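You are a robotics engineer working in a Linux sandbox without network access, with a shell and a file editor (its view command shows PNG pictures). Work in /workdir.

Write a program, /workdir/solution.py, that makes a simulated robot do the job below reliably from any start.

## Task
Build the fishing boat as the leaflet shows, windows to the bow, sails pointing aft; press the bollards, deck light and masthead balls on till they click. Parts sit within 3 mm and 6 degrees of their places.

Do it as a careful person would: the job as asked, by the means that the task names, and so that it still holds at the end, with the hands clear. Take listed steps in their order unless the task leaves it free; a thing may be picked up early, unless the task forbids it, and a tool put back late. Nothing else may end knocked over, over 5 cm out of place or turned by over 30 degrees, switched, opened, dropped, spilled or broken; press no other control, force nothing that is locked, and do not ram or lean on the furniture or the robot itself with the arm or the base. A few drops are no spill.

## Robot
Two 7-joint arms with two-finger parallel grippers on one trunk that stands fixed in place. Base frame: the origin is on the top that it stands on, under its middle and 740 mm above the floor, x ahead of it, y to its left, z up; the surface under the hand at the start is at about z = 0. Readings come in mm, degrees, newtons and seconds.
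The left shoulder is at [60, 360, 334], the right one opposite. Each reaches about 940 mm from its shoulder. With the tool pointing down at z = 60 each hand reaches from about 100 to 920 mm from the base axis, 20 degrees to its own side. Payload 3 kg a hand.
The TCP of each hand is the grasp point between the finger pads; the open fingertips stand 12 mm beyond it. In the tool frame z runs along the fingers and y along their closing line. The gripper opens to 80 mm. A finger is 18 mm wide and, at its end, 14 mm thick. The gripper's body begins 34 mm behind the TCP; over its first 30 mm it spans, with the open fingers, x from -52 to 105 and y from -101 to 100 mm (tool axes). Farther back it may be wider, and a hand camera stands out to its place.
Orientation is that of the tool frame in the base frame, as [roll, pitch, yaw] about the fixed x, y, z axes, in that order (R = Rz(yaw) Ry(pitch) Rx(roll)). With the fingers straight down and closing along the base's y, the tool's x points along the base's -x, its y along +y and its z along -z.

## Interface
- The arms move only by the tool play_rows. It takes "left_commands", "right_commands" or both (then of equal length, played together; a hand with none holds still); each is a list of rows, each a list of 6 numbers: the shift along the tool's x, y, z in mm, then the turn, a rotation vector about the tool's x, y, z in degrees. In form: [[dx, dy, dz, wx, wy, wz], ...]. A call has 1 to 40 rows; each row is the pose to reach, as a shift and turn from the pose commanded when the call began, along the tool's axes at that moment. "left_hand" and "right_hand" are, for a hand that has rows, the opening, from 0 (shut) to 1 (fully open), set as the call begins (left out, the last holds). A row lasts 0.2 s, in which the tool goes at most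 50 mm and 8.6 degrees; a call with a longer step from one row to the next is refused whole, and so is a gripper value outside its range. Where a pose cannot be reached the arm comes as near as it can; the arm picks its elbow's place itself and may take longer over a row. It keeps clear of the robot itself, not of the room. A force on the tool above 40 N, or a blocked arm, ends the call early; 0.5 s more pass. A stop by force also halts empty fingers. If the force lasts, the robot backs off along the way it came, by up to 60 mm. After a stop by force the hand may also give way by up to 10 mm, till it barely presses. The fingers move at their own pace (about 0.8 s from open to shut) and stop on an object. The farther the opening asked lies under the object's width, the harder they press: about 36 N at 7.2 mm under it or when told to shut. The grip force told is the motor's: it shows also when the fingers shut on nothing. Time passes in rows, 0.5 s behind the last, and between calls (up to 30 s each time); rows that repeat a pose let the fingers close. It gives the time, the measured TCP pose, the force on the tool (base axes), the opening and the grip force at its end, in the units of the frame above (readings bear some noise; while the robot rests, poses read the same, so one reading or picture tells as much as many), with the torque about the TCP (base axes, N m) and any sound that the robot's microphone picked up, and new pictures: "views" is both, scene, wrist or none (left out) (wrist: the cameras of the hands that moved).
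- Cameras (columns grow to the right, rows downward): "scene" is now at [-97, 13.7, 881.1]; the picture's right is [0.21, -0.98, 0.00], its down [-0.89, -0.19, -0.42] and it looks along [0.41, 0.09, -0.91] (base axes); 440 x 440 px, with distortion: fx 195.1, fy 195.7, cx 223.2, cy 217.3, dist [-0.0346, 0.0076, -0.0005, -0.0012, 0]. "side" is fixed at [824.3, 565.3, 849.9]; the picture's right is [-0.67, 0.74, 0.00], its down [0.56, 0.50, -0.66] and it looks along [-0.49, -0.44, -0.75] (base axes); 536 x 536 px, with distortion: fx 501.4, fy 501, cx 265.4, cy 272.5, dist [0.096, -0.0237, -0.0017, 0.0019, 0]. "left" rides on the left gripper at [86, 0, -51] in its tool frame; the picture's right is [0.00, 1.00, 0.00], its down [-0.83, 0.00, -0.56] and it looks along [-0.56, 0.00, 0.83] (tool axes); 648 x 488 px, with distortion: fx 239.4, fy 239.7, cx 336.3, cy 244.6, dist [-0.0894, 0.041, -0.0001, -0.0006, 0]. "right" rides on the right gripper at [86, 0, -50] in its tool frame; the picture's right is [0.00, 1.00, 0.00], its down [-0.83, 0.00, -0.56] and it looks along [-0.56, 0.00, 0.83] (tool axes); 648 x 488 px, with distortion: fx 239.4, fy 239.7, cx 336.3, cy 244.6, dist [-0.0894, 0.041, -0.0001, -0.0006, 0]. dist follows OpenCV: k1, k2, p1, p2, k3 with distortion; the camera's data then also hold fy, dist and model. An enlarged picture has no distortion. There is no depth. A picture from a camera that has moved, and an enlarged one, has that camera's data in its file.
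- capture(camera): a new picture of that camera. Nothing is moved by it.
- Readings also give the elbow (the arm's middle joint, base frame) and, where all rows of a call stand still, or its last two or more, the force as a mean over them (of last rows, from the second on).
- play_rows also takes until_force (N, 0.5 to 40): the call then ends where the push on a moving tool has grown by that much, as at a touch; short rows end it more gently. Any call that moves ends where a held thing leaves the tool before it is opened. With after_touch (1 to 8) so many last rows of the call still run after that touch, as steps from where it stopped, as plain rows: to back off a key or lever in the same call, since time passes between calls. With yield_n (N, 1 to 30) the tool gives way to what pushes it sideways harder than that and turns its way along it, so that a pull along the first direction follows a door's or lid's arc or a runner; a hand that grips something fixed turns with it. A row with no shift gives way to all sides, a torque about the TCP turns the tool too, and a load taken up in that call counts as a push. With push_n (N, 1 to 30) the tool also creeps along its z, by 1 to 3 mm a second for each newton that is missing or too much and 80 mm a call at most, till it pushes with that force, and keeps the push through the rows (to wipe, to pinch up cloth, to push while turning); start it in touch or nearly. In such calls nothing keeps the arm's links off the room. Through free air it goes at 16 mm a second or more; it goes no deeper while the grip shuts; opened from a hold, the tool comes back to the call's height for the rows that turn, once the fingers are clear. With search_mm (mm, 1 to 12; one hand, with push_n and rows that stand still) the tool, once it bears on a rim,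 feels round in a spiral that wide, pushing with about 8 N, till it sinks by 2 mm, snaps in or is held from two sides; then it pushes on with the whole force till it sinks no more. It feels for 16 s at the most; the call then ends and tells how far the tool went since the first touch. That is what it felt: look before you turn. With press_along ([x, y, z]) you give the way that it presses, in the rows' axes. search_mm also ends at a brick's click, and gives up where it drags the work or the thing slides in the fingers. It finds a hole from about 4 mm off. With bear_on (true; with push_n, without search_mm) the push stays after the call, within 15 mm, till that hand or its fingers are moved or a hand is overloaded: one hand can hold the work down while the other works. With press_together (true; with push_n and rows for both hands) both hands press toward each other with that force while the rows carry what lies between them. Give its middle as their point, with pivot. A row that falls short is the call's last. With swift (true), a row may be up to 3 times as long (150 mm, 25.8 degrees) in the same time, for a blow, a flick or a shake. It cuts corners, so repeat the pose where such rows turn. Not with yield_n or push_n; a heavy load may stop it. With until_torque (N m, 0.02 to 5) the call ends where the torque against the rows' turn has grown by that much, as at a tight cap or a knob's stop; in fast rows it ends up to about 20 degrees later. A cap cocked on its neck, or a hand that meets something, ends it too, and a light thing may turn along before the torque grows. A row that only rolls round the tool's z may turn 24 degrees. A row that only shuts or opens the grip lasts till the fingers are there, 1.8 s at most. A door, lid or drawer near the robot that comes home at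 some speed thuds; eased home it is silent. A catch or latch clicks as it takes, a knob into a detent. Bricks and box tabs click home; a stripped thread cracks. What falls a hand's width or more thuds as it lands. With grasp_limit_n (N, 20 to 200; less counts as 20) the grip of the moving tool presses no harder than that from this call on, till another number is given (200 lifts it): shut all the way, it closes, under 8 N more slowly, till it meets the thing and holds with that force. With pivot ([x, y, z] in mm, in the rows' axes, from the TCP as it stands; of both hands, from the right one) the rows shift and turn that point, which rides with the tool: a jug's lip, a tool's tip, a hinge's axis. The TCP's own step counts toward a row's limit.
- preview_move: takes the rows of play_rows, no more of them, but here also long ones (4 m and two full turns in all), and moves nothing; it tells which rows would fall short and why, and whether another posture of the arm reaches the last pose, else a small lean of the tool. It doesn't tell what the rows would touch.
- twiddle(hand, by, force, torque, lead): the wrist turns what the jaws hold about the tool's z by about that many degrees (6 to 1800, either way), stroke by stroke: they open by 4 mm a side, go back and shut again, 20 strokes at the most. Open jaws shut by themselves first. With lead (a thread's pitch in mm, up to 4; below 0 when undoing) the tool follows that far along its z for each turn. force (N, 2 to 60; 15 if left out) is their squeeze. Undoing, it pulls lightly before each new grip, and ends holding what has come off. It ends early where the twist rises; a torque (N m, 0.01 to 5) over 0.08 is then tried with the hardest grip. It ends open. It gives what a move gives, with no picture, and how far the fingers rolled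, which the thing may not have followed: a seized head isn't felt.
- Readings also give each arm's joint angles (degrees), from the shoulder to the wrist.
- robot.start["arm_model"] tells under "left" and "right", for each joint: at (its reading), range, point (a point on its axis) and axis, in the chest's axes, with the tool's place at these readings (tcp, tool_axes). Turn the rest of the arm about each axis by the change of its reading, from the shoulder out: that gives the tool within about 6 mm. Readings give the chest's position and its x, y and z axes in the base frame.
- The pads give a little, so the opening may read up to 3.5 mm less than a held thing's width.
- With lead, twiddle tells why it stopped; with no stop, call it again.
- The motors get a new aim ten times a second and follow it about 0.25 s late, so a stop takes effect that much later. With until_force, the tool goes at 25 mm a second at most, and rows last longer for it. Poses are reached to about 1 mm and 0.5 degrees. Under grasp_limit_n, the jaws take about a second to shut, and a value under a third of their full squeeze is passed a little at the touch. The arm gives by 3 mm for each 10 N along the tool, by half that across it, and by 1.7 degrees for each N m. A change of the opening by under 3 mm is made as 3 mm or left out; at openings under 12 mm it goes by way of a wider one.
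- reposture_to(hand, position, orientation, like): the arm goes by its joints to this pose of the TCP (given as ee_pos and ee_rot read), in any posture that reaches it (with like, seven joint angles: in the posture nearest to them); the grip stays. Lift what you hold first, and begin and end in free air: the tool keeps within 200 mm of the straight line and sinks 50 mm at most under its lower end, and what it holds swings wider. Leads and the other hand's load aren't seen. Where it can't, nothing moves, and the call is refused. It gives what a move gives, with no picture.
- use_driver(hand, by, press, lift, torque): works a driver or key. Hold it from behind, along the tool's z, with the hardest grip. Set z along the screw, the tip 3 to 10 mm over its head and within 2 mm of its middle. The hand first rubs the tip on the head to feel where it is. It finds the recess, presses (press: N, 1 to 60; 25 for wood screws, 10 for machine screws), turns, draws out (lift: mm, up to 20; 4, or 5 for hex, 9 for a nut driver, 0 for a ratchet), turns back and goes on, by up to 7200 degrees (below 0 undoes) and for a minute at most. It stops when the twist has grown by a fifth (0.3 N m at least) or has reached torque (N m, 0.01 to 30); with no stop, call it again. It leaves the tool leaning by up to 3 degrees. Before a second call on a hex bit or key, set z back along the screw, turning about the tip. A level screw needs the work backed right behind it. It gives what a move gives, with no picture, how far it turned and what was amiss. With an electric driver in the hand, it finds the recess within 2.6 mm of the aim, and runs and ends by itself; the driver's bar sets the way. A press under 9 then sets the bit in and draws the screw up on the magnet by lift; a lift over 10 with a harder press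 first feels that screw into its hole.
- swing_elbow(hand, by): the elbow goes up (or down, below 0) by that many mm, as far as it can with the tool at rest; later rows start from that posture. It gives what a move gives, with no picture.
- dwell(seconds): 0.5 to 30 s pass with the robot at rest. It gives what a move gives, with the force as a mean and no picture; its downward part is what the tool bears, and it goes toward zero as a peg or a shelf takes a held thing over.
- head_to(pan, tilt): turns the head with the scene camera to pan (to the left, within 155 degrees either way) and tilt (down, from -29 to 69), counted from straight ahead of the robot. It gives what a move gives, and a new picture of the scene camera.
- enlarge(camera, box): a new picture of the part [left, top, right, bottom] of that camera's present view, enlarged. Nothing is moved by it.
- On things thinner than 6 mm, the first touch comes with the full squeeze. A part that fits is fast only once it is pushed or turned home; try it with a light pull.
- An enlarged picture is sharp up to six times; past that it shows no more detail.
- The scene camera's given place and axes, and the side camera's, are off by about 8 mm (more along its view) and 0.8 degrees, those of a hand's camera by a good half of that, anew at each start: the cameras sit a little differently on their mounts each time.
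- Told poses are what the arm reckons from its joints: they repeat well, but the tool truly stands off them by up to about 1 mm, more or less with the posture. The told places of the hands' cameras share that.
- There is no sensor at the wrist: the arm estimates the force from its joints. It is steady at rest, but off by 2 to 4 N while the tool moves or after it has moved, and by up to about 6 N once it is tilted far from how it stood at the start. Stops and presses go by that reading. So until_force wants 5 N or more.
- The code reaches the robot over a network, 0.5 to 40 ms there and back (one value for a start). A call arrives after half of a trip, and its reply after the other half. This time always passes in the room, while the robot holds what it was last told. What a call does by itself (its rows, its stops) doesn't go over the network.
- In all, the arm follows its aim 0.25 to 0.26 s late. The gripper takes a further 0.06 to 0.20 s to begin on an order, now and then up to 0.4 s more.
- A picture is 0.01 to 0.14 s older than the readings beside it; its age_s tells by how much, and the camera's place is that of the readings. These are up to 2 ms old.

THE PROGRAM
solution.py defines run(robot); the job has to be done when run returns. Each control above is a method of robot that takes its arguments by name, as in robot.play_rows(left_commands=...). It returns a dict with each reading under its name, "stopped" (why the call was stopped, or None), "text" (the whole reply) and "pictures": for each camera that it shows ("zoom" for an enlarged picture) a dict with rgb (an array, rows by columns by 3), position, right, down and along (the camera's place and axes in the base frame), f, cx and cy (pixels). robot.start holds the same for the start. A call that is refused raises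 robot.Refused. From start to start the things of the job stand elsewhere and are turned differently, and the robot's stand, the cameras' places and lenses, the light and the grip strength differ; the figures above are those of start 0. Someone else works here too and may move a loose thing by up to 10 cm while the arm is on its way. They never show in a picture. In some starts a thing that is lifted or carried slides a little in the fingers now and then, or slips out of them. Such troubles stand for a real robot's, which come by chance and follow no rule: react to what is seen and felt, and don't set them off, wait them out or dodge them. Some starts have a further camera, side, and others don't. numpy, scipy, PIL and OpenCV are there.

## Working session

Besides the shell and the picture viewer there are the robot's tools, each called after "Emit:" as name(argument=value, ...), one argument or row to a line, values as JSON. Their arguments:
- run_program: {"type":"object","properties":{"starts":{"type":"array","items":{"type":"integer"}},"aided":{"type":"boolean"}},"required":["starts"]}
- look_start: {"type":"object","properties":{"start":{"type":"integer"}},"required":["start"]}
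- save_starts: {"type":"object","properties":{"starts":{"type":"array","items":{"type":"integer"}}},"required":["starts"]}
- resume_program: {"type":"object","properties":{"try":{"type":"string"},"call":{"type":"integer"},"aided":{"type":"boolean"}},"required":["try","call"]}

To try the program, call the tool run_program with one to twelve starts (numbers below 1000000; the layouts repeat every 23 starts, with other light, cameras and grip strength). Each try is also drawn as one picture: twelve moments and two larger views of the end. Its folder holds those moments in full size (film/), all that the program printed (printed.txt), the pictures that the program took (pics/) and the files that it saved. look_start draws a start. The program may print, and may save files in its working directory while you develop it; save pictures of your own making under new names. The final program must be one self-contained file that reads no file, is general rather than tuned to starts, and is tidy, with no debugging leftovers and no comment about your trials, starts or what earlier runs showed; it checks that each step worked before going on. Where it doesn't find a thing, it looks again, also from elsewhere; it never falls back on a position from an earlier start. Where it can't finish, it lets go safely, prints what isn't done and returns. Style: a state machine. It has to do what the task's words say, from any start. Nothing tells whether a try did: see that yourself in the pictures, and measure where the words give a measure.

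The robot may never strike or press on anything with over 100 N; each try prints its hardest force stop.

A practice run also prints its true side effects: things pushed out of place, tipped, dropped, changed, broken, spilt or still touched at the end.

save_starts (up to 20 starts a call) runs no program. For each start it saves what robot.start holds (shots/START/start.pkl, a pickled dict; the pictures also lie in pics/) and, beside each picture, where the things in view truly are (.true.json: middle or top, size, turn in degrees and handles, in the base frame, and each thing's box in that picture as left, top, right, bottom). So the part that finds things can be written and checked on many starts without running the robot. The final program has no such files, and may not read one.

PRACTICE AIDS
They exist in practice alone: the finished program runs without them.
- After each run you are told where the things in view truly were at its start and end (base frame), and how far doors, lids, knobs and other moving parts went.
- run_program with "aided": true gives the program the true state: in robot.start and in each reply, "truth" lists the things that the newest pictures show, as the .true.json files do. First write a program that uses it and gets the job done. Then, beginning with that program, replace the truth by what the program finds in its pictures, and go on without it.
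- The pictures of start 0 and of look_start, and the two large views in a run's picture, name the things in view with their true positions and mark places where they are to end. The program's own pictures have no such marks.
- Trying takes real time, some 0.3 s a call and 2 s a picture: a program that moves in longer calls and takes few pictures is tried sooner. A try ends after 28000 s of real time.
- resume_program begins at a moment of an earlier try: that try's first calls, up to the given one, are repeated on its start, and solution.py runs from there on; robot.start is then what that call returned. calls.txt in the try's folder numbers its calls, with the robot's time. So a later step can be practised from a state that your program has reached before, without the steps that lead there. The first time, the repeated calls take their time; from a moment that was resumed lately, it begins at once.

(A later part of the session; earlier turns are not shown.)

View /workdir/runs/043_start189/film.png

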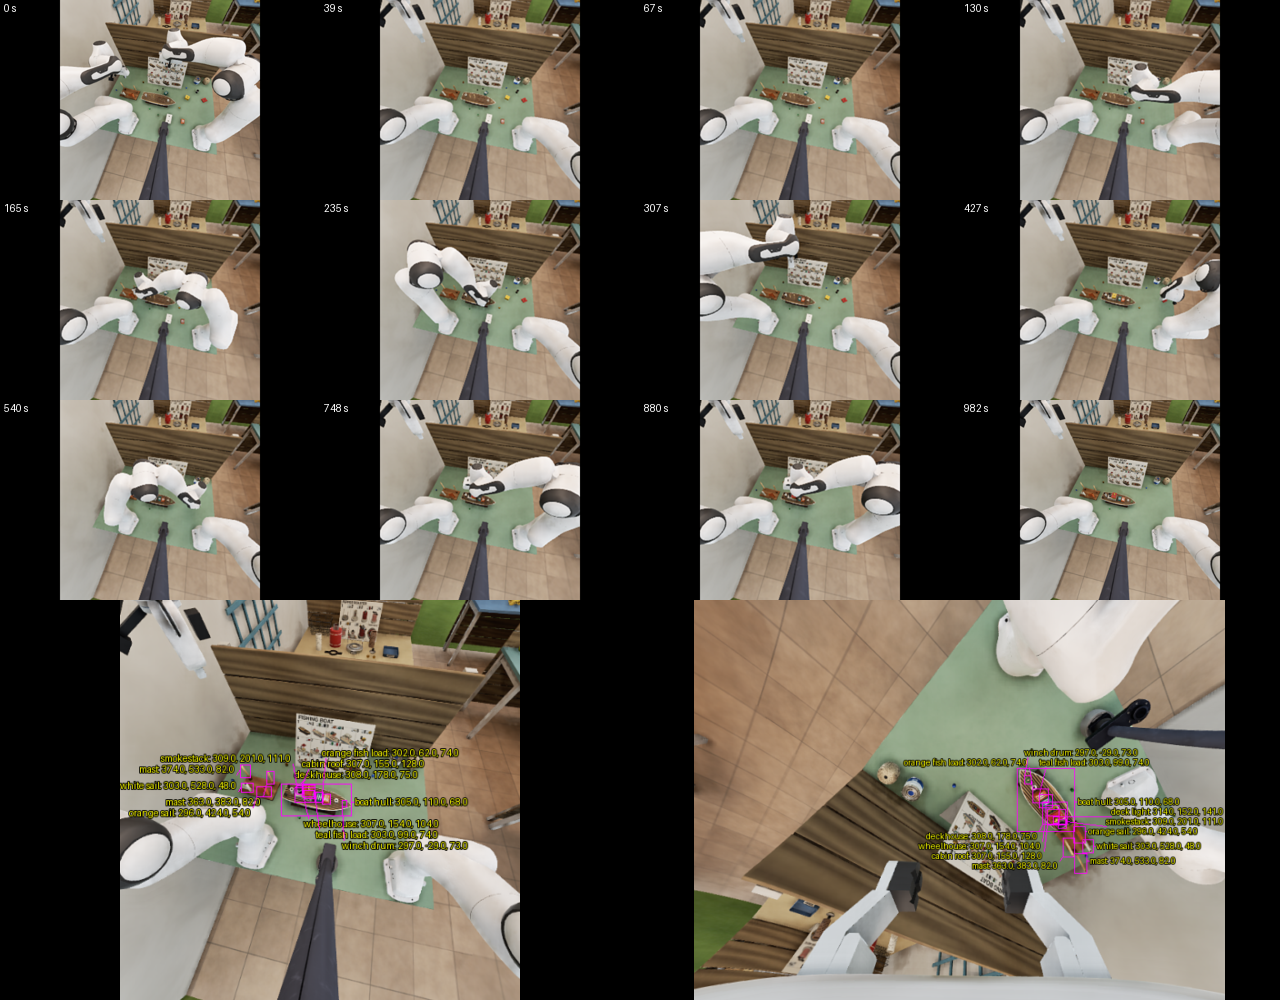

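```bash
cd /workdir && bash dev/seg.sh 43_189 415 502 | grep -v "transfer" | cut -c1-170 | tail -112
```

```text
[415] measure_grip: [0, 0, 0, 0, 0, 0] share 0.88 0.88 part (306.71 154.14 135.12 | yaw 147.2 lean 0.1)
[415] == lift_off deck light t=562 m323
[416] l rows4 [42.2 -0.1 0.4 0 0. 0 ] -> [311.1, 151.8, 190] F [2.1, 1.5, 2.3] w 14.9 42.9
[416] == sight deck light t=563 m323
[418] measure_seat: (306.24 154.35 128.24 | yaw -92.8 lean 0) hull (304.11 111.47 0.22 | yaw -92.8 lean 0)
[418] == aim deck light t=563 m323
[419] l rows5 [-37.3 -0.6 -2. 0 0. -0.1] uf=14 -> [311.9, 149.5, 153.1] F [1.9, 1.8, 3.8] w 14.9 43.0
[420] measure_grip: [0, 0, 0, 0, 0, 0] share 0.84 0.84 part (307.12 152.91 139.56 | yaw 147.2 lean 0.1)
[421] l rows1 [-0.3 0.7 -0.2 0 0. -0.1] uf=14 -> [313.0, 150, 153.0] F [1.7, 0.9, 2.3] w 14.9 43.3
[422] measure_grip: [0, 0, 0, 0, 0, 0] share 0.81 0.81 part (308.16 153.09 139.55 | yaw 147.2 lean 0.1)
[422] == press deck light t=566 m323
[423] l rows7 [-9.7 0 -0.1 0 0. 0 ] uf=7 -> [313.0, 149.8, 148.9] F [-0.7, 2.7, 5.2] w 14.9 43.3 stopped in row 5 (left hand): the force on the tool changed by as much as
[424] l rows1 [-1.4 0 0.4 0 0. 0 ] -> [313.0, 149.8, 148.9] F [2.1, 0.4, 9.0] w 14.9 43.2
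[425] l rows1 [-1.4 0 -0.1 0 0. 0 ] -> [313.0, 149.8, 148.9] F [2.3, 0.7, 12.6] w 14.9 43.1
[426] l rows1 [ 2.2 0 0 0. 0 0. ] -> [313.0, 149.9, 148.9] F [-0.2, -0.2, 5.3] w 14.9 43.4
[427] measure_grip: [0, 0, -0.1, 0, 0, 0] share 0.29 0.30 part (308.53 152.95 135.37 | yaw 147.3 lean 0.2)
[427] == lift_off deck light t=570 m323
[428] l rows4 [41.1 -0.1 0.3 0 0. 0 ] -> [311.9, 150.7, 189.6] F [2.5, 2.8, 3.2] w 14.9 42.8
[428] == sight deck light t=571 m323
[430] measure_seat: (306.43 154.25 128.30 | yaw -92.8 lean 0) hull (304.28 111.37 0.27 | yaw -92.8 lean 0)
[430] == aim deck light t=571 m323
[431] l rows5 [-36.6 -0.1 2.7 0 0. -0.1] uf=14 -> [310.1, 151.7, 153.4] F [2.0, 1.7, 4.4] w 14.9 42.8
[432] measure_grip: [-0.5, 0.1, 1.4, 0, 0, 0] share 0.35 0.48 part (305.17 155.34 141.19 | yaw 147.2 lean 0.1)
[432] == press deck light t=574 m323
[433] l rows8 [-11.3 0 -0.1 0 0. 0 ] uf=7 -> [309.5, 151.5, 152.0] F [2.4, 3.3, 4.8] w 14.9 42.3 stopped in row 3 (left hand): the force on the tool changed by as much as
[434] l rows1 [-1.4 0.2 0.1 0 0. 0 ] -> [309.9, 151.5, 151.9] F [0.8, 2.5, 7.9] w 14.9 42.9
[435] l rows1 [-1.4 0 0.2 0 0. 0 ] -> [309.9, 151.5, 151.9] F [2.4, 0.7, 15.5] w 14.9 43.0
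[436] l rows1 [ 2.2 0 0 0. 0 0. ] -> [309.9, 151.7, 151.9] F [2.4, 1.0, 7.9] w 14.9 43.2
[437] measure_grip: [0, 0, 0, 0, 0, 0] share 0.55 0.29 part (304.87 155.20 139.81 | yaw 147.2 lean 0.1)
[437] == lift_off deck light t=577 m323
[438] l rows4 [37.4 -0.1 0.3 0 0. 0 ] -> [309.0, 152.4, 188.7] F [0.4, 2.2, 3.1] w 14.9 43.3
[438] == sight deck light t=578 m323
[440] measure_seat: (306.48 154.26 128.40 | yaw -92.9 lean 0) hull (304.30 111.39 0.38 | yaw -92.9 lean 0)
[440] == aim deck light t=578 m323
[441] l rows5 [-37.3 1.4 -2.7 0 0. -0.1] uf=14 -> [311.8, 152.0, 151.7] F [2.4, 2.5, 4.6] w 14.9 43.5
[442] measure_grip: [0, 0.1, -2.5, 0, 0, 0] share 0.43 0.56 part (306.90 155.72 137.00 | yaw 147.2 lean 0.1)
[442] == press deck light t=581 m323
[443] l rows5 [-7. 0 -0.1 0 0. 0 ] uf=7 -> [311.8, 151.9, 151.6] F [2.0, 3.1, 5.4] w 14.9 43.4 stopped in row 3 (left hand): the force on the tool changed by as much as w
[444] l rows1 [-1.4 0 0.1 0 0. 0 ] -> [311.8, 151.9, 151.6] F [1.9, 3.2, 9.2] w 14.9 43.4
[445] l rows1 [-1.4 0.1 0.1 0 0. 0 ] -> [311.8, 151.9, 151.6] F [2.0, 3.3, 16.6] w 14.9 43.2
[446] l rows1 [ 2.2 0 0 0. 0 0. ] -> [311.8, 151.9, 151.6] F [1.9, 3.2, 9.1] w 14.9 43.0
[447] measure_grip: [0, 0, 0, 0, 0, 0] share 0.53 0.53 part (306.94 155.58 136.83 | yaw 147.2 lean 0.1)
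[447] == lift_off deck light t=584 m323
[448] l rows4 [37.4 0 0.3 0 0. 0 ] -> [312.1, 152.4, 188.7] F [3.2, 2.2, 0.9] w 14.9 43.4
[448] == sight deck light t=586 m323
[450] measure_seat: (306.42 154.22 128.42 | yaw -92.9 lean 0) hull (304.27 111.35 0.39 | yaw -92.9 lean 0)
[450] == aim deck light t=586 m323
[451] l rows5 [-34.3 -3.3 -0.5 0 0. -0.1] uf=14 -> [310.6, 148.9, 153.7] F [3.4, 2.6, 3.0] w 14.9 42.9
[452] measure_grip: [0, 0, 0, 0, 0, 0] share 0.44 0.46 part (305.79 152.50 139.24 | yaw 147.2 lean 0.1)
[452] == press deck light t=588 m323
[453] l rows7 [-9.2 0 -0.1 0 0. 0 ] uf=7 -> [310.9, 148.7, 151.5] F [1.4, 1.0, 4.0] w 14.9 43.0 stopped in row 5 (left hand): the force on the tool changed by as much as 
[454] l rows1 [-1.4 -0.4 0.1 0 0. 0 ] -> [310.8, 148.7, 151.5] F [3.9, 1.8, 7.8] w 14.9 42.8
[455] l rows1 [-1.4 -0.1 -0.1 0 0. 0 ] -> [310.8, 148.6, 151.5] F [3.9, 2.0, 15.1] w 14.9 42.6
[456] l rows1 [2.2 0 0. 0 0. 0 ] -> [310.8, 148.6, 151.5] F [3.8, 1.9, 7.7] w 14.9 43.0
[457] measure_grip: [0, 0, 0, 0, 0, 0] share 0.45 0.45 part (306.15 152.35 136.70 | yaw 147.2 lean 0.3)
[457] == lift_off deck light t=591 m323
[458] l rows4 [37. 0.2 0.3 0 0. 0 ] -> [309.9, 148.8, 187.4] F [2.3, 3.5, 2.4] w 14.9 43.0
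[458] == sight deck light t=593 m323
[460] measure_seat: (306.35 154.28 128.51 | yaw -92.8 lean 0) hull (304.21 111.42 0.48 | yaw -92.8 lean 0)
[460] == aim deck light t=593 m323
[461] l rows5 [-33.1 2. -3.7 0 -0.1 0.1] uf=14 -> [314.0, 149.1, 154.6] F [1.0, 3.2, 3.6] w 14.9 43.3
[462] measure_grip: [0, 0.1, 0, 0, 0, 0] share 0.55 0.55 part (309.15 152.41 140.10 | yaw 147.2 lean 0.2)
[462] == press deck light t=595 m323
[463] l rows7 [-10. 0 -0.1 0 0. 0 ] uf=7 -> [314.6, 148.8, 148.3] F [1.3, 2.7, 1.1] w 14.9 42.9 stopped in row 7 (left hand): the force on the tool changed by as much as 
[464] l rows1 [-1.4 0 -0.1 0 0. 0 ] -> [314.6, 148.8, 148.3] F [1.4, 2.7, 6.1] w 14.9 43.4
[465] l rows1 [-1.4 0 -0.1 0 0. 0 ] -> [314.6, 148.8, 148.3] F [1.4, 2.8, 9.9] w 14.9 43.2
[466] l rows1 [-1.4 0 -0.1 0 0. 0 ] -> [314.6, 148.7, 148.1] F [2.1, 2.8, 17.1] w 14.9 42.5
[467] l rows1 [3.2 0 0. 0 0. 0 ] -> [314.6, 148.8, 148.2] F [1.8, 2.7, 3.4] w 14.9 43.2
[468] measure_grip: [0, -0.2, -0.1, 0, 0, 0] share 0.48 0.48 part (309.66 152.51 133.28 | yaw 147.2 lean 0.2)
[469] l rows1 [-1.4 0 -0.2 0 0. 0 ] -> [314.6, 148.8, 148.1] F [2.1, 2.7, 10.2] w 14.9 43.4
[470] l rows1 [-1.4 0 -0.2 0 0. 0 ] -> [314.6, 148.8, 148.1] F [1.9, 2.8, 14.1] w 14.9 43.1
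[471] l rows1 [-1.4 0 -0.2 0 0. 0 ] -> [314.6, 148.8, 148.1] F [2.0, 2.8, 17.9] w 14.9 43.1
[472] l rows1 [-1.4 0 -0.2 0 0. 0 ] -> [315.0, 148.6, 147.1] F [2.1, 1.7, 22.1] w 14.9 42.7
[473] l rows1 [-1.4 -0.1 -0.3 0 0. 0 ] -> [315.1, 148.6, 146.6] F [2.5, 1.5, 26.1] w 14.9 43.3
[474] l rows1 [-1.4 -0.1 -0.4 0 0. 0 ] -> [315.2, 148.4, 145.5] F [2.7, 3.5, 27.8] w 14.9 43.2
[475] l rows1 [-1.4 0.2 -0.2 0 0. 0 ] -> [315.3, 148.4, 144.7] F [3.0, 4.6, 28.4] w 14.9 43.5
[476] l rows1 [-1.4 0.3 -0.2 0 0. 0 ] -> [315.4, 148.2, 143.9] F [0.1, 1.9, 32.2] w 14.9 43.1
[477] l rows1 [-1.4 -0.2 0 0 0. 0 ] -> [315.4, 148.2, 143.8] F [-0.2, 1.9, 34.6] w 14.9 42.5
[478] l rows1 [6.8 0 0.1 0 0. 0 ] -> [315.4, 148.2, 143.9] F [2.7, 1.7, 12.6] w 14.9 42.9
[479] measure_grip: [0, -0.2, 2.0, 0, 0, 0] share 0.21 0.57 part (310.52 151.94 131.01 | yaw 147.1 lean 0.4)
[479] == let_go deck light t=607 m323
[480] l rows1 [0. 0 0. 0 0. 0.] left_hand=0.29 -> [315.3, 148.3, 143.9] F [2.6, 2.0, 4.1] w 22.9 0
[481] l rows4 [43.2 0.1 0.6 0 0. 0 ] -> [315.8, 148.4, 185.1] F [3.7, 1.9, 1.6] w 22.9 0.1
[481] == check deck light t=610 m323
[482] measure_fitted: 1 cover 0.55 share 0.32 off [0.01, -0.02, 0.01] [0, 0, 0]
[482] == push_home deck light t=610 m323
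[487] r rows1 [0. 0 0. 0 0. 0.] right_hand=0 -> [306.0, 153.7, 239.3] F [0, 0, 0.5] w 0 33.4
[489] r rows15 [-0.7 -0.4 73.5 0 0. 0 ] uf=8 -> [306.1, 154.6, 165.5] F [0.3, -0.7, 0.3] w 0 33.0
[490] r rows1 [0 0 1.4 0 0. 0 ] -> [306.2, 154.7, 165.4] F [0, -0.9, 2.7] w 0 33.1
[491] r rows1 [0. 0.1 1.4 0 0. 0 ] -> [306.4, 155.0, 165.3] F [-0.3, -1.6, 7.0] w 0 33.6
[492] r rows1 [0.1 0.1 1.4 0 0. 0 ] -> [306.6, 155.0, 165.3] F [-0.7, -0.6, 8.3] w 0 33.5
[493] r rows1 [-0.1 0.1 1.4 0 0. 0 ] -> [306.6, 155.0, 165.3] F [0.6, -0.8, 10.1] w 0 33.4
[494] r rows1 [ 0 0 1.4 0 0. 0 ] -> [307.3, 155.2, 165.2] F [0.5, -1.8, 14.1] w 0 33.8
[495] r rows1 [0.2 0 1.4 0 0. 0 ] -> [307.8, 155.5, 165.1] F [0.4, -2.1, 15.6] w 0 33.5
[496] r rows1 [0.2 0 1.4 0 0. 0 ] -> [308.0, 155.6, 165.0] F [1.5, -2.3, 17.6] w 0 33.6
[497] r rows1 [ 0.3 -0.1 1.4 0 0. 0 ] -> [308.5, 155.5, 164.7] F [1.6, -1.3, 18.8] w 0 33.2
[498] r rows1 [ 0.1 -0.2 1.4 0 0. 0 ] -> [308.9, 155.7, 164.3] F [0.5, -2.2, 23.0] w 0 33.3
[499] r rows1 [0.2 0 1.4 0 0. 0 ] -> [309.0, 155.8, 164.3] F [1.6, -2.6, 25.1] w 0 33.4
[500] r rows1 [ 0.3 -0.1 1.4 0 0. 0 ] -> [309.1, 156.1, 164.2] F [1.1, -3.2, 27.2] w 0 33.3
[501] r rows1 [ 0.4 0 1.4 0 0. 0 ] -> [310.1, 156.0, 164.7] F [0.4, -0.5, 1.8] w 0 0.5 stopped in row 1 (right hand): the force on the tool passed its limit at 41 N (the 
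[502] r rows7 [ -0.4 -1. -74.5 0 0. 0 ] -> [309.1, 156.8, 239.0] F [0.7, -0.3, 0.2] w 0 0.1
[502] == check deck light t=635 m323
[502] == push_home deck light t=635 m323
```

```bash
cd /workdir && sed -n 395,560p src/i_scout.py
```

```text
                    if sighting.cover < 0.25 or sighting.share < 0.5:
                        part.local = part.parent = None

    def wide(self, hand):
        view = self.balanced(hand.look(), hand.green)
        hand.green = view.green
        return view

    def scan(self, hand, view=None):
        """Takes in what a hand's camera shows; tells whether the hull and the rack still stand where they stood."""
        world = self.world
        view = view or self.wide(hand)
        steady = [self.track(view, thing) for thing in (world.hull, world.rack, world.leaflet)]
        if False in steady[:2]:
            return False
        self.measure_table(view, 40)
        self.forget_moved(view, hand)
        self.look_at_pegs(hand, view)
        tried = list(self.strangers)
        spots = self.spots(view)
        while spots:
            point, radius = spots.pop(0)
            if all(np.linalg.norm(point - other) + abs(radius - size) > 8 + size / 4 for other, size in tried):
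                tried.append((point, radius))
                if not self.identify(hand, point, radius):
                    self.strangers.append((point, radius))
                elif radius > 20:
                    spots = self.spots(view)
        shown = self.note_bare(view)
        self.searched[shown] |= self.bare[shown]
        return True

    def close_view(self, hand, part, margin=8.0):
        """An enlarged picture of a part, with everything else as screens."""
        view = hand.look(carry(part.pose, part.shape.corners), margin)
        view.screens = self.world.screens([part, *self.world.clutter])
        return view

    def find_again(self, hand, part):
        """Measures a part from close by; returns the view, or None, forgetting its place, if it isn't there."""
        view = self.close_view(hand, part, 16)
        if part.parent is None:
            lowest = carry(part.pose, part.shape.corners)[:, 2].min()
            rests = sorted(self.rests(part.kind), key=lambda rest: rest[0][2, :3] @ part.pose[2, :3] < 0.7)
            floor = min([0.0, *(top for _, top in self.world.floors())], key=lambda top: abs(top - lowest))
            sighting = examine(view, part.kind, carry(part.pose, part.shape.middle), 12, rests, floor,
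                               part.kind in self.tumbled)
            pose, found = self.faced([view], part, sighting.pose), sighting.credible
        else:
            yaws = span(24 if part.kind.period else 0, 3)
            pose = search(view, part.shape, [part.pose @ frame(yaw=yaw) for yaw in yaws],
                          grid(span(4, 0.5), span(4, 0.5), [0.0]), 1 / (1 + 0.01 * np.sqrt(np.abs(yaws))[:, None]))
            pose, share = refine([view], part.shape, pose, (1, 1, 0.3, 1, 1, 3 if part.kind.period else 0))
            found = share > 0.35
        if not found:
            part.local = part.parent = None
            return None
        part.put(pose, part.parent)
        return view

    @staticmethod
    def triangulate(views, part, pose):
        """A part's pose, height included, from views at several distances; None if the last shows it gone."""
        turn = 3 if part.kind.period or lean_of(pose) > 45 else 0
        lean = 0.05 if part.parent is None else 1.0
        pose, _ = refine(views, part.shape, pose, (1.5, 1.5, 1, lean, lean, turn), (8, 5, 3, 2, 2), part.shape.middle)
        hidden = edge_count(views[-1], part.shape, pose) < 30
        share = refine(views[-1:], part.shape, pose, (0.7, 0.7, 0.7, 0, 0, 0), (8, 4, 2))[1]
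        return pose if hidden or share > 0.25 else None

    def measure_grip(self, hand, pressed=False):
        """Looks at the held part, since it may have sagged or swung between the pads, or been pressed up.

        A small part that has slid towards the camera looks much as if it had sagged, which is far likelier.
        """
        view, part = self.close_view(hand, hand.load), hand.load
        shape, before = part.shape, part.pose
        pads = view.tool @ PAD_MIDDLE
        level = unit(np.cross(pads[:3, 1], UP))
        pads[:3, :3] = np.c_[level, pads[:3, 1], np.cross(level, pads[:3, 1])]
        size, lever = min(shape.radius / 40, 1) ** 2, max(0.4, shape.radius / 45)
        swings, twists = span(20 * size, 1 / lever), span(15 * part.kind.swivels, 1.5)
        slides = grid(span(8 * size, 0.5), [0], span(5, 0.5) + (4.5 if pressed else -3))
        turns = np.r_[lever * swings / size, 0.3 * twists]
        odds = 1 / (1 + 0.04 * np.hypot(np.hypot(slides[:, 0] / size, 0.5 * slides[:, 2]), turns[:, None]))
        poses = [*(pads @ frame(rotation=spin([0, swing, 0])) @ inverse(pads) @ before for swing in swings),
                 *(before @ frame(yaw=twist) for twist in twists)]
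        spread = (0.4 * size, 0.5, 0.4, 0.5 * size, size, 2 if part.kind.swivels else 0.5 if part.kind.period else 0.01)
        guesses = [before, search(view, shape, poses, slides @ pads[:3, :3].T, odds)]
        if size == 1:
            top, moved_top = (carry(pose, shape.corners)[:, 2].max() for pose in guesses)
            sags = np.outer(np.arange(-2, top - pads[2, 3] + 5), -UP)
            poses = [shifted(guesses[1], sag + (top - moved_top) * UP) for sag in sags]
            guesses.append(search(view, shape, poses, np.zeros((1, 3)), nearness(sags, 0.008)[:, None]))
        needed = 0.0
        for pose, widths in zip(guesses, ((4, 3, 2), (6, 4, 3, 2), (4, 3, 2))):
            x, share = fit([(view, shape)], lambda y: [inverse(view.pose) @ pads @ nudge(y) @ inverse(pads) @ pose],
                           spread, widths)
            if share >= needed:
                hand.grip, needed = inverse(pads @ nudge(x) @ inverse(pads) @ pose) @ view.tool, max(share + 0.08, 0.4)
        hand.stand(view.tool)

    def measure_seat(self, hand, step, wide):
        """The pose in which the held part will sit, from the hull or from the part that is to carry it."""
        world = self.world
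        view = hand.look(carry(world.hull.pose, np.add(step.seat, step.slide * UP)), 0.6 * step.kind.shape.radius + 20)
        things, boat = world.laden(world.hull)
        wide.screens = view.screens = world.screens(things)
        hull, _ = refine([wide], boat, world.hull.pose, (2, 2, 1, 0.1, 0.1, 1), (3, 2, 2), step.seat)
        shifts = grid(span(5, 0.5), span(5, 0.5), [0.0])
        hull = search(view, boat, [hull], shifts, nearness(shifts, 0.05))
        view.screens = world.screens([world.hull])
        world.hull.put(refine([view], HULL.shape, hull, (0.3, 0.3, 0, 0, 0, 0), (4, 3, 2))[0])
        if step.on:
            carrier = world.parts[step.on]
            carrier.local = frame(step.on.seat, yaw_of(carrier.local))
            if step.kind is BALL:
                self.measure_lean(view, step.on)
            wide.screens = view.screens = world.screens([carrier])
            spread = (0.5, 0.5, 0.3, 0.1, 0.1, 2) if carrier.kind.period else (0.2, 0.2, 0.1, 0.7, 0.7, 0)
            carrier.put(refine([wide, view], carrier.shape, carrier.pose, spread, (10, 7, 5, 3, 2, 2))[0], world.hull)
        return world.seat(step)

    def measure_lean(self, view, mast):
        """Finds how far its sail's weight has pulled a mast aft, in the play of the socket."""
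        world, rigging = self.world, next(step for step in STEPS if step.on is mast and step.racked)
        bottom, canvas = rigging.seat[2] - mast.seat[2], world.parts[rigging]
        shape = rigged_mast_shape(bottom, bottom + canvas.shape.high[2])
        view.screens = world.screens([world.parts[mast], canvas])
        leans = grid(span(2.25, 0.75), span(2.25, 0.75), [0.0])
        poses = [world.hull.pose @ frame(mast.seat, rotation=spin(lean - [0, RAKE, 0])) for lean in leans]
        pose = search(view, shape, poses, grid(span(0.8, 0.4), span(0.8, 0.4), [0.0]), nearness(leans, 0.04)[:, None])
        pose, _ = refine([view], shape, pose, (0.3, 0.3, 0.1, 0.5, 0.5, 0), (5, 3, 2))
        world.parts[mast].put(pose, world.hull)
        canvas.put(pose @ frame(bottom * UP, yaw_of(canvas.local)), world.hull)

    def measure_fitted(self, views, step, seat):
        """Fits a part to the pictures: in that seat, unless it clearly stands proud, turned or tipped."""
        part, kind, shape = self.world.parts[step], step.kind, step.kind.shape
        seat = aligned(kind, seat, part.pose)
        yaws, heights = span(180 if kind.period == 360 else 0, 3), np.arange(0, min(step.slide, 25) + 2, 0.5)
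        odds = 1 / (1 + np.hypot(0.01 * heights, np.minimum(0.004 * np.abs(yaws), 0.05)[:, None]))
        turned = [seat @ frame(yaw=yaw) @ frame(rotation=spin([0, -RAKE * kind.swivels, 0])) for yaw in yaws]
        poses = [search(views[-1], shape, turned, np.zeros((1, 3)), odds[:, :1]) if kind.swivels else seat,
                 search(views[-1], shape, turned, np.outer(heights, UP), odds)]
        if step.racked or step.on:
            poses = [leaning(views[-1], kind, pose) for pose in poses]
        for axis in () if kind.pegged else circle(1, 0, count=4):
            tipped = [frame(rotation=spin(axis * lean)) for lean in range(7, 21, 2)]
            tipped = [seat @ shifted(pose, -carry(pose, shape.corners)[:, 2].min() * UP) for pose in tipped]
            poses.append(search(views[-1], shape, tipped, np.outer(span(4, 0.5), seat[:3, :3] @ np.cross(axis, UP))))
        sightings = []
        for pose in [part.pose] * (len(views) - 1) + poses:
            pose, _ = refine(views, shape, pose, (0.4, 0.4, 0.5, 0.4, 0.4, 2 if kind.period else 0))
            shares = [refine([view], shape, pose, (0.4, 0.4, 0.2, 0, 0, 0), (4, 2))[1] for view in views]
            shown = [edge_count(view, shape, pose) + 1e-3 for view in views]
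            sightings.append(Sighting(kind, pose, coverage(views, kind, pose), np.average(shares, weights=shown)))
        best = sightings[np.argmax([sighting.score + 0.15 * (k < len(views)) for k, sighting in enumerate(sightings)])]
        part.put(self.faced(views, part, best.pose), part.parent)
        return best


def calibrate(hand, hull, hull_views, finger_views):
    """Finds how the hand's camera truly sits, from pictures of the hull and of the open fingers.

    Returns the hull's pose, or None if the pictures don't agree.
```

```bash
cd /workdir && bash dev/seg.sh 43_189 360 415 | cut -c1-170 | tail -75; cat dev/n18.py; python3 dev/tt.py 43_189 360 500 "deck light" "cabin roof" | tail -40
```

```text
[361] measure_grip: [0, 0, -0.4, -0.1, 0.2, 0.2] share 0.83 0.89 part (306.43 153.79 170.07 | yaw 87.3 lean 0.9)
[361] == sight cabin roof t=489 m323
[363] measure_seat: (306.63 153.46 119.95 | yaw -92.8 lean 0) hull (304.48 110.56 -0.07 | yaw -92.8 lean 0)
[363] == aim cabin roof t=489 m323
[364] r rows4 [-19.5 -0.2 24.1 -0.4 -0.8 -0.1] uf=14 -> [306.1, 156.3, 154.0] F [0.2, 1.8, -0.5] w 57.4 43.2
[365] measure_grip: [0, 0, -0.2, -0.1, 0.2, 0.1] share 0.84 0.82 part (305.86 153.20 137.89 | yaw 87.4 lean 0.2)
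[366] r rows1 [ 0.5 -0.8 -1. -0.3 -0.2 0.1] uf=14 -> [307.2, 156.8, 155.3] F [0.6, 1.4, -0.6] w 57.4 43.2
[367] measure_grip: [0.1, 0, -0.1, 0, 0, 0] share 0.82 0.82 part (306.73 153.76 139.12 | yaw 87.0 lean 0.6)
[367] == set_on cabin roof t=493 m323
[368] r rows6 [-4.8 -0.1 6. 0 0. 0 ] uf=7 -> [307.5, 157.1, 148.0] F [-0.1, 1.9, -1.1] w 57.4 42.1
[369] r rows5 [-6.9 -0.1 8.6 0 0. 0 ] uf=7 -> [306.9, 156.3, 137.2] F [0.5, 2.7, -0.5] w 57.4 42.7
[369] == let_go cabin roof t=496 m323
[370] r rows1 [0. 0 0. 0 0. 0.] right_hand=0.81 -> [307.4, 156.4, 137.2] F [0.8, 3.0, -0.7] w 65.4 0.1
[371] r rows5 [ 30.6 0.5 -38.1 0 0. 0 ] -> [307.3, 156.1, 185.9] F [-0.4, 1.6, -2.2] w 65.4 0.1
[371] == check cabin roof t=499 m323
[372] measure_fitted: 1 cover 0.91 share 0.74 off [-0.06, 0.11, 0.3] [0, 0, -0.1]
[372] == plan deck light t=499 m323
[372] transfer: NONE
[372] transfer: ASIDE deck light left cost 16.9 (pick 4.5 place 11.6) w16/28 grip [-6.5 0 10.8][0, 0, 0, 1, 0, -1] tilt 90 slant 1/0 q [ 45. 22. 20. 132. -18. 28. -194.] 
[372] transfer: left cost 5.1 (pick 1.1 place 3.2) w16/28 grip [-6.1 0 13. ] tilt 90 slant 0/90 q [ 62. 35. 3. 107. -3. 38. 7.] -> [ 35. 35. 1. 111. 4. 125. 3.] z 141 idl
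[372] == approach deck light t=499 m323
[377] l rows1 [0. 0 0. 0 0. 0.] left_hand=0.36 -> [270.1, -120.7, 88.9] F [0.1, -0.7, 1.1] w 27.9 0.1
[379] find_again: (268.63 -132.44 7.90 | yaw 80.1 lean 90)
[379] == take deck light t=518 m323
[380] l rows4 [ 0.8 2. 39.9 0 -0.1 -0.5] uf=10 -> [268.4, -121.6, 49.5] F [1.5, -2.2, 1.1] w 27.9 0.1
[381] triangulate: 2 (268.51 -132.51 8.02 | yaw 80.3 lean 90) [11.28, 0.35, 41.79]
[382] l rows8 [ 0.4 0.1 35.3 0 0 -0.1] uf=10 -> [268.9, -122.1, 14.5] F [1.7, 0, 1.6] w 27.9 0.1
[383] triangulate: 3 (268.39 -132.42 7.91 | yaw 81.4 lean 90) [10.51, 0.08, 7.01]
[384] l rows1 [0. 0 0. 0 0. 0.] left_hand=0 -> [268.9, -122.1, 14.3] F [1.9, 0, 1.6] w 14.9 43.3
[385] l rows7 [ -0.1 -1.2 -75. 0 0. 0 ] -> [269.1, -121.7, 89.5] F [1.1, -2.0, -0.4] w 14.9 43.0
[385] == carry deck light t=526 m323
[387] measure_grip: [0, 0.1, 0.3, 0, 0, 0] share 0.97 0.96 part (334.92 -228.35 83.18 | yaw -134.5 lean 90)
[387] == set_aside deck light t=528 m323
[388] l rows14 [ 0.4 0.1 68.3 0.1 0 -0.3] uf=8 -> [330.4, -219.7, 20.5] F [-0.2, -0.6, 2.5] w 14.9 42.5
[389] l rows5 [-0.3 0.4 6.9 0.1 0.1 0.1] uf=6 -> [330.1, -219.5, 14.0] F [-0.1, -0.7, -0.1] w 14.9 43.1
[390] l rows1 [0. 0 0. 0 0. 0.] left_hand=0.29 -> [329.1, -219.4, 14.1] F [1.2, -1.5, 1.1] w 22.9 0
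[391] l rows7 [ 0 -0.3 -75.8 0 0. 0 ] -> [329.4, -219.3, 90] F [0.9, -0.6, 1.8] w 22.9 0.1
[391] == plan deck light t=535 m323
[391] transfer: left cost 5.0 (pick 1.8 place 3.2) w16/28 grip [-6.1 0 13. ] tilt 90 slant 0/90 q [ 68. 35. -3. 107. 3. 38. 3.] -> [ 35. 35. 1. 111. 4. 125. 3.] z 141 idl
[391] == approach deck light t=535 m323
[393] l rows1 [0. 0 0. 0 0. 0.] left_hand=0.35 -> [328.4, -218.0, 88.9] F [0.1, -0.7, 2.4] w 27.9 0
[395] find_again: (335.63 -227.37 7.90 | yaw -59.0 lean 90)
[395] == take deck light t=541 m323
[396] l rows4 [ 1.4 1.5 40.5 -0.1 0.1 1.1] uf=10 -> [329.6, -215.8, 48.9] F [1.4, 0.1, 2.5] w 27.9 0.1
[397] triangulate: 2 (335.60 -227.40 7.74 | yaw 34.6 lean 90) [-12.83, -0.49, 41.47]
[398] l rows8 [ 0.2 -0.5 35.3 -0.1 0.1 -0.2] uf=10 -> [329.3, -215.6, 13.2] F [2.1, -1.9, 1.2] w 27.9 0.1
[399] triangulate: 3 (335.57 -227.36 7.78 | yaw 77.0 lean 90) [-13.32, -0.22, 5.79]
[400] l rows1 [0. 0 0. 0 0. 0.] left_hand=0 -> [329.4, -215.5, 13.3] F [2.3, -1.9, 1.5] w 14.9 42.6
[401] l rows7 [ 0.5 0 -76.2 0 0. 0 ] -> [329.1, -215.4, 89.1] F [0.8, -0.7, -1.0] w 14.9 43.0
[401] == carry deck light t=550 m323
[406] measure_grip: [0, 0.1, -0.2, 0, 0, 0] share 0.86 0.86 part (307.46 153.13 177.30 | yaw 147.2 lean 0.5)
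[406] == sight deck light t=556 m323
[408] measure_seat: (306.20 154.31 128.14 | yaw -92.9 lean 0) hull (304.04 111.42 0.13 | yaw -92.9 lean 0)
[408] == aim deck light t=556 m323
[409] l rows5 [-38.1 0.3 1.6 0 0.4 0.3] uf=14 -> [311.1, 151.0, 152.7] F [0.7, 2.2, 3.4] w 14.9 43.2
[410] measure_grip: [0, 0, 0, 0, 0, 0] share 0.86 0.86 part (306.41 154.24 139.05 | yaw 147.2 lean 0.1)
[410] == press deck light t=558 m323
[411] l rows7 [-9.3 0 -0.1 0 0. 0 ] uf=7 -> [311.4, 150.8, 149.3] F [1.6, 3.1, 5.3] w 14.9 42.9 stopped in row 5 (left hand): the force on the tool changed by as much as 
[412] l rows1 [-1.4 0.2 0 0 0. 0 ] -> [311.4, 150.9, 149.3] F [1.9, 0.3, 9.2] w 14.9 42.4
[413] l rows1 [-1.4 -0.1 -0.3 0 0. 0 ] -> [311.3, 150.7, 148.6] F [1.6, 4.7, 14.2] w 14.9 43.3
[414] l rows1 [ 1.7 0 0 0. 0 0. ] -> [311.3, 150.7, 148.6] F [1.4, 5.0, 8.6] w 14.9 43.2
[415] measure_grip: [0, 0, 0, 0, 0, 0] share 0.88 0.88 part (306.71 154.14 135.12 | yaw 147.2 lean 0.1)
[415] == lift_off deck light t=562 m323
# n18.py RUN:call... : raw looks
exec(open('/workdir/dev/ev.py').read())
ims=[]
for a in A:
    run,c=a.split(':'); e=at(run,int(c)); b,h,v=stage(e)
    im=cv2.cvtColor(np.clip(v.rgb,0,255).astype(np.uint8),cv2.COLOR_RGB2BGR)
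    im=cv2.resize(im,(440,330)); cv2.putText(im,f'{a} {e["caller"][-2]}',(3,14),0,.5,(255,255,0),1); ims.append(im)
sheet(ims,min(3,len(ims)))
43_189 405 deck lig [307, 153, 186] y-18 t1 | 409 deck lig [306, 154, 148] y-18 t0 | 411 deck lig [306, 154, 145] y-18 t0 | 423 deck lig [308, 153, 144] y-17 t9 | 428 deck lig [307, 154, 185] y-17 t9 | 429 cabin ro [307, 154, 128] y87 t0 | 431 deck lig [305, 155, 149] y-18 t9 | 438 deck lig [304, 156, 184] y-18 t9 | 451 deck lig [306, 152, 149] y-18 t9 | 461 deck lig [309, 152, 150] y-18 t9 | 463 deck lig [310, 152, 144] y-17 t18 | 473 deck lig [310, 152, 143] y-17 t24 | 474 cabin ro [307, 154, 128] y87 t0 | 500 deck lig [311, 153, 142] y-18 t30
```

```bash
cd /workdir && cat > dev/q1.py <<'E'
# per click part: slant, number of lift_offs, pushes, min share
import re,glob,sys,collections
res=collections.defaultdict(list)
for d in sorted(glob.glob('/workdir/runs/0[3-9]*_start*')):
    n=int(d.split('/')[-1][:3])
    if n<int(sys.argv[1]): continue
    try: L=open(d+'/log.txt').read().split('\n')
    except: continue
    cur=None; sl=None; info={}
    tr=[]
    for l in L:
        m=re.search(r'== (\w+) (.*) t=',l)
        if m:
            st,cur=m[1],m[2]
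            if st=='plan': tr=[]
            if st=='press': info.setdefault(cur,dict(sl=sl,n=0,push=0,sh=1))['n']+=1
            if st=='push_home' and cur in info: info[cur]['push']+=1
        m=re.search(r'transfer: (?!ASIDE|NONE).*slant (\d+)/(\d+)',l)
        if m: sl=int(m[2])
        m=re.search(r'measure_grip:.*share ([\d.]+) ([\d.]+)',l)
        if m and cur in info: info[cur]['sh']=min(info[cur]['sh'],max(float(m[1]),float(m[2])))
    for k,v in info.items():
        kind='light' if 'light' in k else 'ball' if 'ball' in k else 'bollard'
        res[kind,v['sl']//30*30].append((d.split('/')[-1].replace('_start','_'),v))
for k in sorted(res):
    R=res[k]; print(k,len(R),dict(collections.Counter(v['n'] for _,v in R)),'push',sum(v['push']>0 for _,v in R),[(r,v['n'],v['push'],v['sh']) for r,v in R if v['n']>1 or v['push']][:14])
E
python3 dev/q1.py 33; grep -n "Step(" src/d_kit.py | cut -c1-150; sed -n 100,235p src/h_hand.py
```

```text
('ball', 0) 103 {1: 101, 3: 1, 2: 1} push 6 [('034_15', 1, 1, 0.61), ('034_73', 1, 2, 0.63), ('034_74', 1, 1, 0.49), ('034_75', 3, 0, 0.48), ('035_63', 1, 1, 0.6), ('035_86', 1, 1, 0.5), ('043_187', 1, 1, 0.76), ('043_191', 2, 0, 0.72)]
('ball', 30) 3 {1: 3} push 0 []
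('bollard', 0) 133 {1: 131, 2: 1, 4: 1} push 20 [('034_15', 1, 1, 0.38), ('034_56', 1, 1, 0.38), ('034_73', 1, 1, 0.24), ('034_77', 1, 1, 0.44), ('035_19', 2, 0, 0.3), ('035_20', 1, 1, 0.0), ('035_96', 4, 1, 0.3), ('036_115', 1, 1, 0.67), ('036_125', 1, 1, 0.77), ('036_133', 1, 1, 0.39), ('036_96', 1, 1, 0.61), ('037_147', 1, 1, 0.51), ('037_150', 1, 1, 0.53), ('037_154', 1, 1, 0.55)]
('bollard', 60) 1 {1: 1} push 0 []
('light', 0) 2 {1: 1, 4: 1} push 0 [('043_195', 4, 0, 0.59)]
('light', 30) 1 {7: 1} push 1 [('036_96', 7, 2, 0.27)]
('light', 60) 6 {1: 4, 8: 1, 2: 1} push 0 [('036_120', 8, 0, 0.76), ('036_128', 2, 0, 0.6)]
('light', 90) 52 {1: 32, 3: 3, 2: 3, 4: 2, 8: 10, 5: 1, 6: 1} push 11 [('034_56', 3, 1, 0.28), ('034_62', 2, 0, 0.51), ('034_63', 3, 0, 0.6), ('034_77', 2, 0, 0.4), ('035_20', 1, 1, 0.38), ('035_3', 1, 2, 0.29), ('035_9', 1, 1, 0.6), ('035_96', 3, 0, 0.29), ('036_117', 4, 0, 0.77), ('036_129', 8, 0, 0.36), ('036_133', 8, 1, 0.61), ('036_21', 8, 0, 0.67), ('036_3', 5, 1, 0.56), ('036_73', 1, 1, 0.49)]
189:CABIN_ROOF = Step("cabin roof", ROOF, (SQUARE_POST, 0, 120), 16)
190:FORE_MAST = Step("fore mast", MAST, (FORE_SOCKET, 0, DECK), 23, (75, 35, RACK_TOP))
191:AFT_MAST = Step("aft mast", MAST, (AFT_SOCKET, 0, DECK), 35, (-75, 35, RACK_TOP))
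193:    Step("winch drum", WINCH, (WINCH_PEG, 0, DECK), 18),
194:    Step("port bollard", BOLLARD, (STERN_PEGS, 26, DECK), 9),
195:    Step("starboard bollard", BOLLARD, (STERN_PEGS, -26, DECK), 9),
196:    Step("orange fish load", fish_load("orange"), (HOLD + 19, 0, DECK), 7.5),
197:    Step("teal fish load", fish_load("teal"), (HOLD - 19, 0, DECK), 7.5),
198:    Step("deckhouse", DECKHOUSE, ((SQUARE_POST + ROUND_POST) / 2, 0, DECK), 74),
199:    Step("smokestack", SMOKESTACK, (ROUND_POST, 0, 88), 32),
200:    Step("wheelhouse", WHEELHOUSE, (SQUARE_POST, 0, 88), 48),
202:    Step("deck light", DECK_LIGHT, (SQUARE_POST, 0, 128), 8),
203:    Step("red side lamp", lamp("red"), (SQUARE_POST, 20.5, 128), 7, on=CABIN_ROOF),
204:    Step("green side lamp", lamp("green"), (SQUARE_POST, -20.5, 128), 7, on=CABIN_ROOF),
207:    Step("mast collar", COLLAR, (FORE_SOCKET, 0, 85), 117, on=FORE_MAST, early=(0, 15, 30, 45, 60, 75)),
208:    Step("orange sail", ORANGE_SAIL, (FORE_SOCKET, 0, 101), 101, (75, -35, RACK_TOP), FORE_MAST),
209:    Step("white sail", WHITE_SAIL, (AFT_SOCKET, 0, 97), 105, (-40, -35, RACK_TOP), AFT_MAST, (0, 3, 6, 10)),
210:    Step("fore masthead ball", BALL, (FORE_SOCKET, 0, 192), 10, on=FORE_MAST),
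211:    Step("aft masthead ball", BALL, (AFT_SOCKET, 0, 192), 10, on=AFT_MAST),
                return False
            line = line[(taken or 0) + 1:]
        return True

    def creep(self, q):
        """Follows the tool's path to a posture near by in rows, which may come closer to the robot's own body."""
        start = self.world.postures[self.arm]
        count = 1 + int(np.abs(q - start) @ np.maximum(LEVERS / 30, 0.125))
        rows = [six_of(inverse(self.arm.tool(start)) @ self.arm.tool(stop)).tolist()
                for stop in np.linspace(start, q, min(count, 40) + 1)[1:]]
        self.play(rows, until_force=15)
        return gap(self.pose, self.arm.tool(q)) < 4

    def reposture(self, q):
        """Goes to a posture near by; tells whether the robot took it."""
        pose, before = self.arm.tool(q), self.world.postures[self.arm]
        orientation = Rotation.from_matrix(pose[:3, :3]).as_euler("xyz", degrees=True)
        try:
            reply = self.robot.reposture_to(hand=self.name, position=pose[:3, 3].tolist(),
                                            orientation=orientation.tolist(), like=q.tolist())
        except self.robot.Refused:
            return False
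        self.world.trails[self.arm] = [*self.world.trails[self.arm][-5:], before]
        self.note(reply)
        self.astray = np.abs(q - self.world.postures[self.arm]).max() > 4
        if gap(self.pose, pose) > 8:
            self.world.refused[self.arm].append(q)
            raise Blocked(f"the {self.name} arm stopped on its way: {reply['stopped']}")
        return True

    def rows(self, goal, step):
        way = inverse(self.pose) @ goal
        whole = np.r_[way[:3, 3], spin_of(way)]
        count = math.ceil(max(np.linalg.norm(whole[:3]) / step, np.linalg.norm(whole[3:]) / 6, 1))
        return np.linspace(0, whole, min(count, 40) + 1)[1:].tolist()

    def play(self, rows, opening=None, **options):
        options[f"{self.name}_commands"] = rows
        if opening is not None:
            options[f"{self.name}_hand"] = float(np.clip(opening / 80, 0, 1))
        return self.note(self.call("play_rows", **options))

    def glide(self, goal, step=20.0, opening=None, **options):
        """Goes in a straight line, `step` mm a row; tells whether it arrived."""
        stopped = self.play(self.rows(goal, step), opening, **options)["stopped"]
        return gap(self.pose, goal) < (2 if stopped else 5)

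    def grope(self, goal, step, force):
        """Glides till it arrives or gets no farther, since a light force also shows now and then in free air."""
        for _ in range(4):
            start = self.pose
            if self.glide(goal, step, until_force=force) or gap(start, self.pose) < 2:
                break

    def dive(self, lean=0.0):
        """Notes from where it is going down among things."""
        self.way_out, self.lean = self.pose[2, 3], lean

    def grasp(self, part, pose, hold):
        """Shuts the fingers on a part that lies at that pose; tells whether they hold something of its width."""
        astray = six_of(inverse(pose @ hold["stance"]) @ self.pose)
        self.play(STANDSTILL, 0)
        if not -4.5 < self.opening - hold["width"] < 3:
            return False
        self.grip = self.first_grip = hold["grip"] @ nudge(astray * [1, 0, 1, 0, 1, 0])
        self.load, self.held_width, self.clicked = part, self.opening, False
        self.stand(self.pose)
        return True

    def still_holds(self):
        """Lets the fingers shut after a slip; tells whether the part has only twisted between them."""
        self.held_width = 0.0
        self.play(STANDSTILL, 0)
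        self.held_width = self.opening
        return self.opening > 1.2

    def release(self, opening):
        self.load = None
        self.play(STANDSTILL, opening)

    def let_go(self, opening, pose, parent=None):
        """Leaves the held part at that pose, and goes straight up to the height that it came from."""
        self.load.put(pose, parent)
        self.release(opening)
        self.withdraw()

    def withdraw(self, **options):
        """Goes straight up out from among things; tells whether it got there."""
        rise = self.way_out - self.pose[2, 3]
        free = rise < 1 or self.glide(raised(self.pose, rise, self.lean), 12, **options)
        self.way_out = -np.inf
        return free

    def tare(self):
        """Notes what the force reads after a free move downwards."""
        self.idle_force = self.force

    def jog(self, shift):
        """Moves the aim by a shift in the base frame; tells whether the robot stopped, and gave way, instead."""
        return self.play([[*(shift @ self.pose[:3, :3]), 0.0, 0.0, 0.0]])["stopped"]

    def press(self, force, travel):
        """Pushes down by small steps till it hears a click, reaches that force or has sunk that far; then eases off.

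        It gives way to the sideways force that comes from the arm's bending.
        """
        start = aim = self.pose[2, 3]
        for _ in range(26):
            push = self.force - self.idle_force
            if self.clicked or push[2] > force or start - self.pose[2, 3] > travel:
                break
            if self.jog([*(0.15 * push[:2]), -PRESS_STEP]):
                return
            aim -= PRESS_STEP
        self.jog(0.8 * max(self.pose[2, 3] - aim, 0) * UP)

    def look(self, points=None, margin=0.0):
        """A picture: the camera's whole view, or the part of it that shows base-frame points with a margin."""
        if points is None:
            picture = self.call("capture", camera=self.name)["pictures"][self.name]
        else:
            whole, points = View(self.lens), np.atleast_2d(points)
            whole.pose = self.pose @ self.mount @ self.correction
            ways = circle(1, 0, count=4) @ whole.pose[:3, :3].T
            pixels = whole.project(np.r_[(points[:, None] + margin * ways).reshape(-1, 3),
                                         points.mean(0) + NARROWEST_VIEW * ways])
            size = whole.size * np.clip(np.max(np.ptp(pixels, axis=0) / whole.size), 1 / 6, 1)
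            corner = np.clip((pixels.min(0) + pixels.max(0) - size) / 2, 0, whole.size - size)
            box = np.r_[corner, corner + size].round().astype(int).tolist()
            picture = self.call("enlarge", camera=self.name, box=box)["pictures"]["zoom"]
        view = View(picture, self.correction)
        view.tool = view.told @ inverse(self.mount)
        view.robot = [self.world.beads(self.arm, False), self.world.beads(self.world.other(self.arm)),
                      (PALM, view.tool), *((FINGER, view.tool @ pose) for pose in finger_poses(self.opening))]
        self.stand(view.tool)
        return view.balance(self.green)
```

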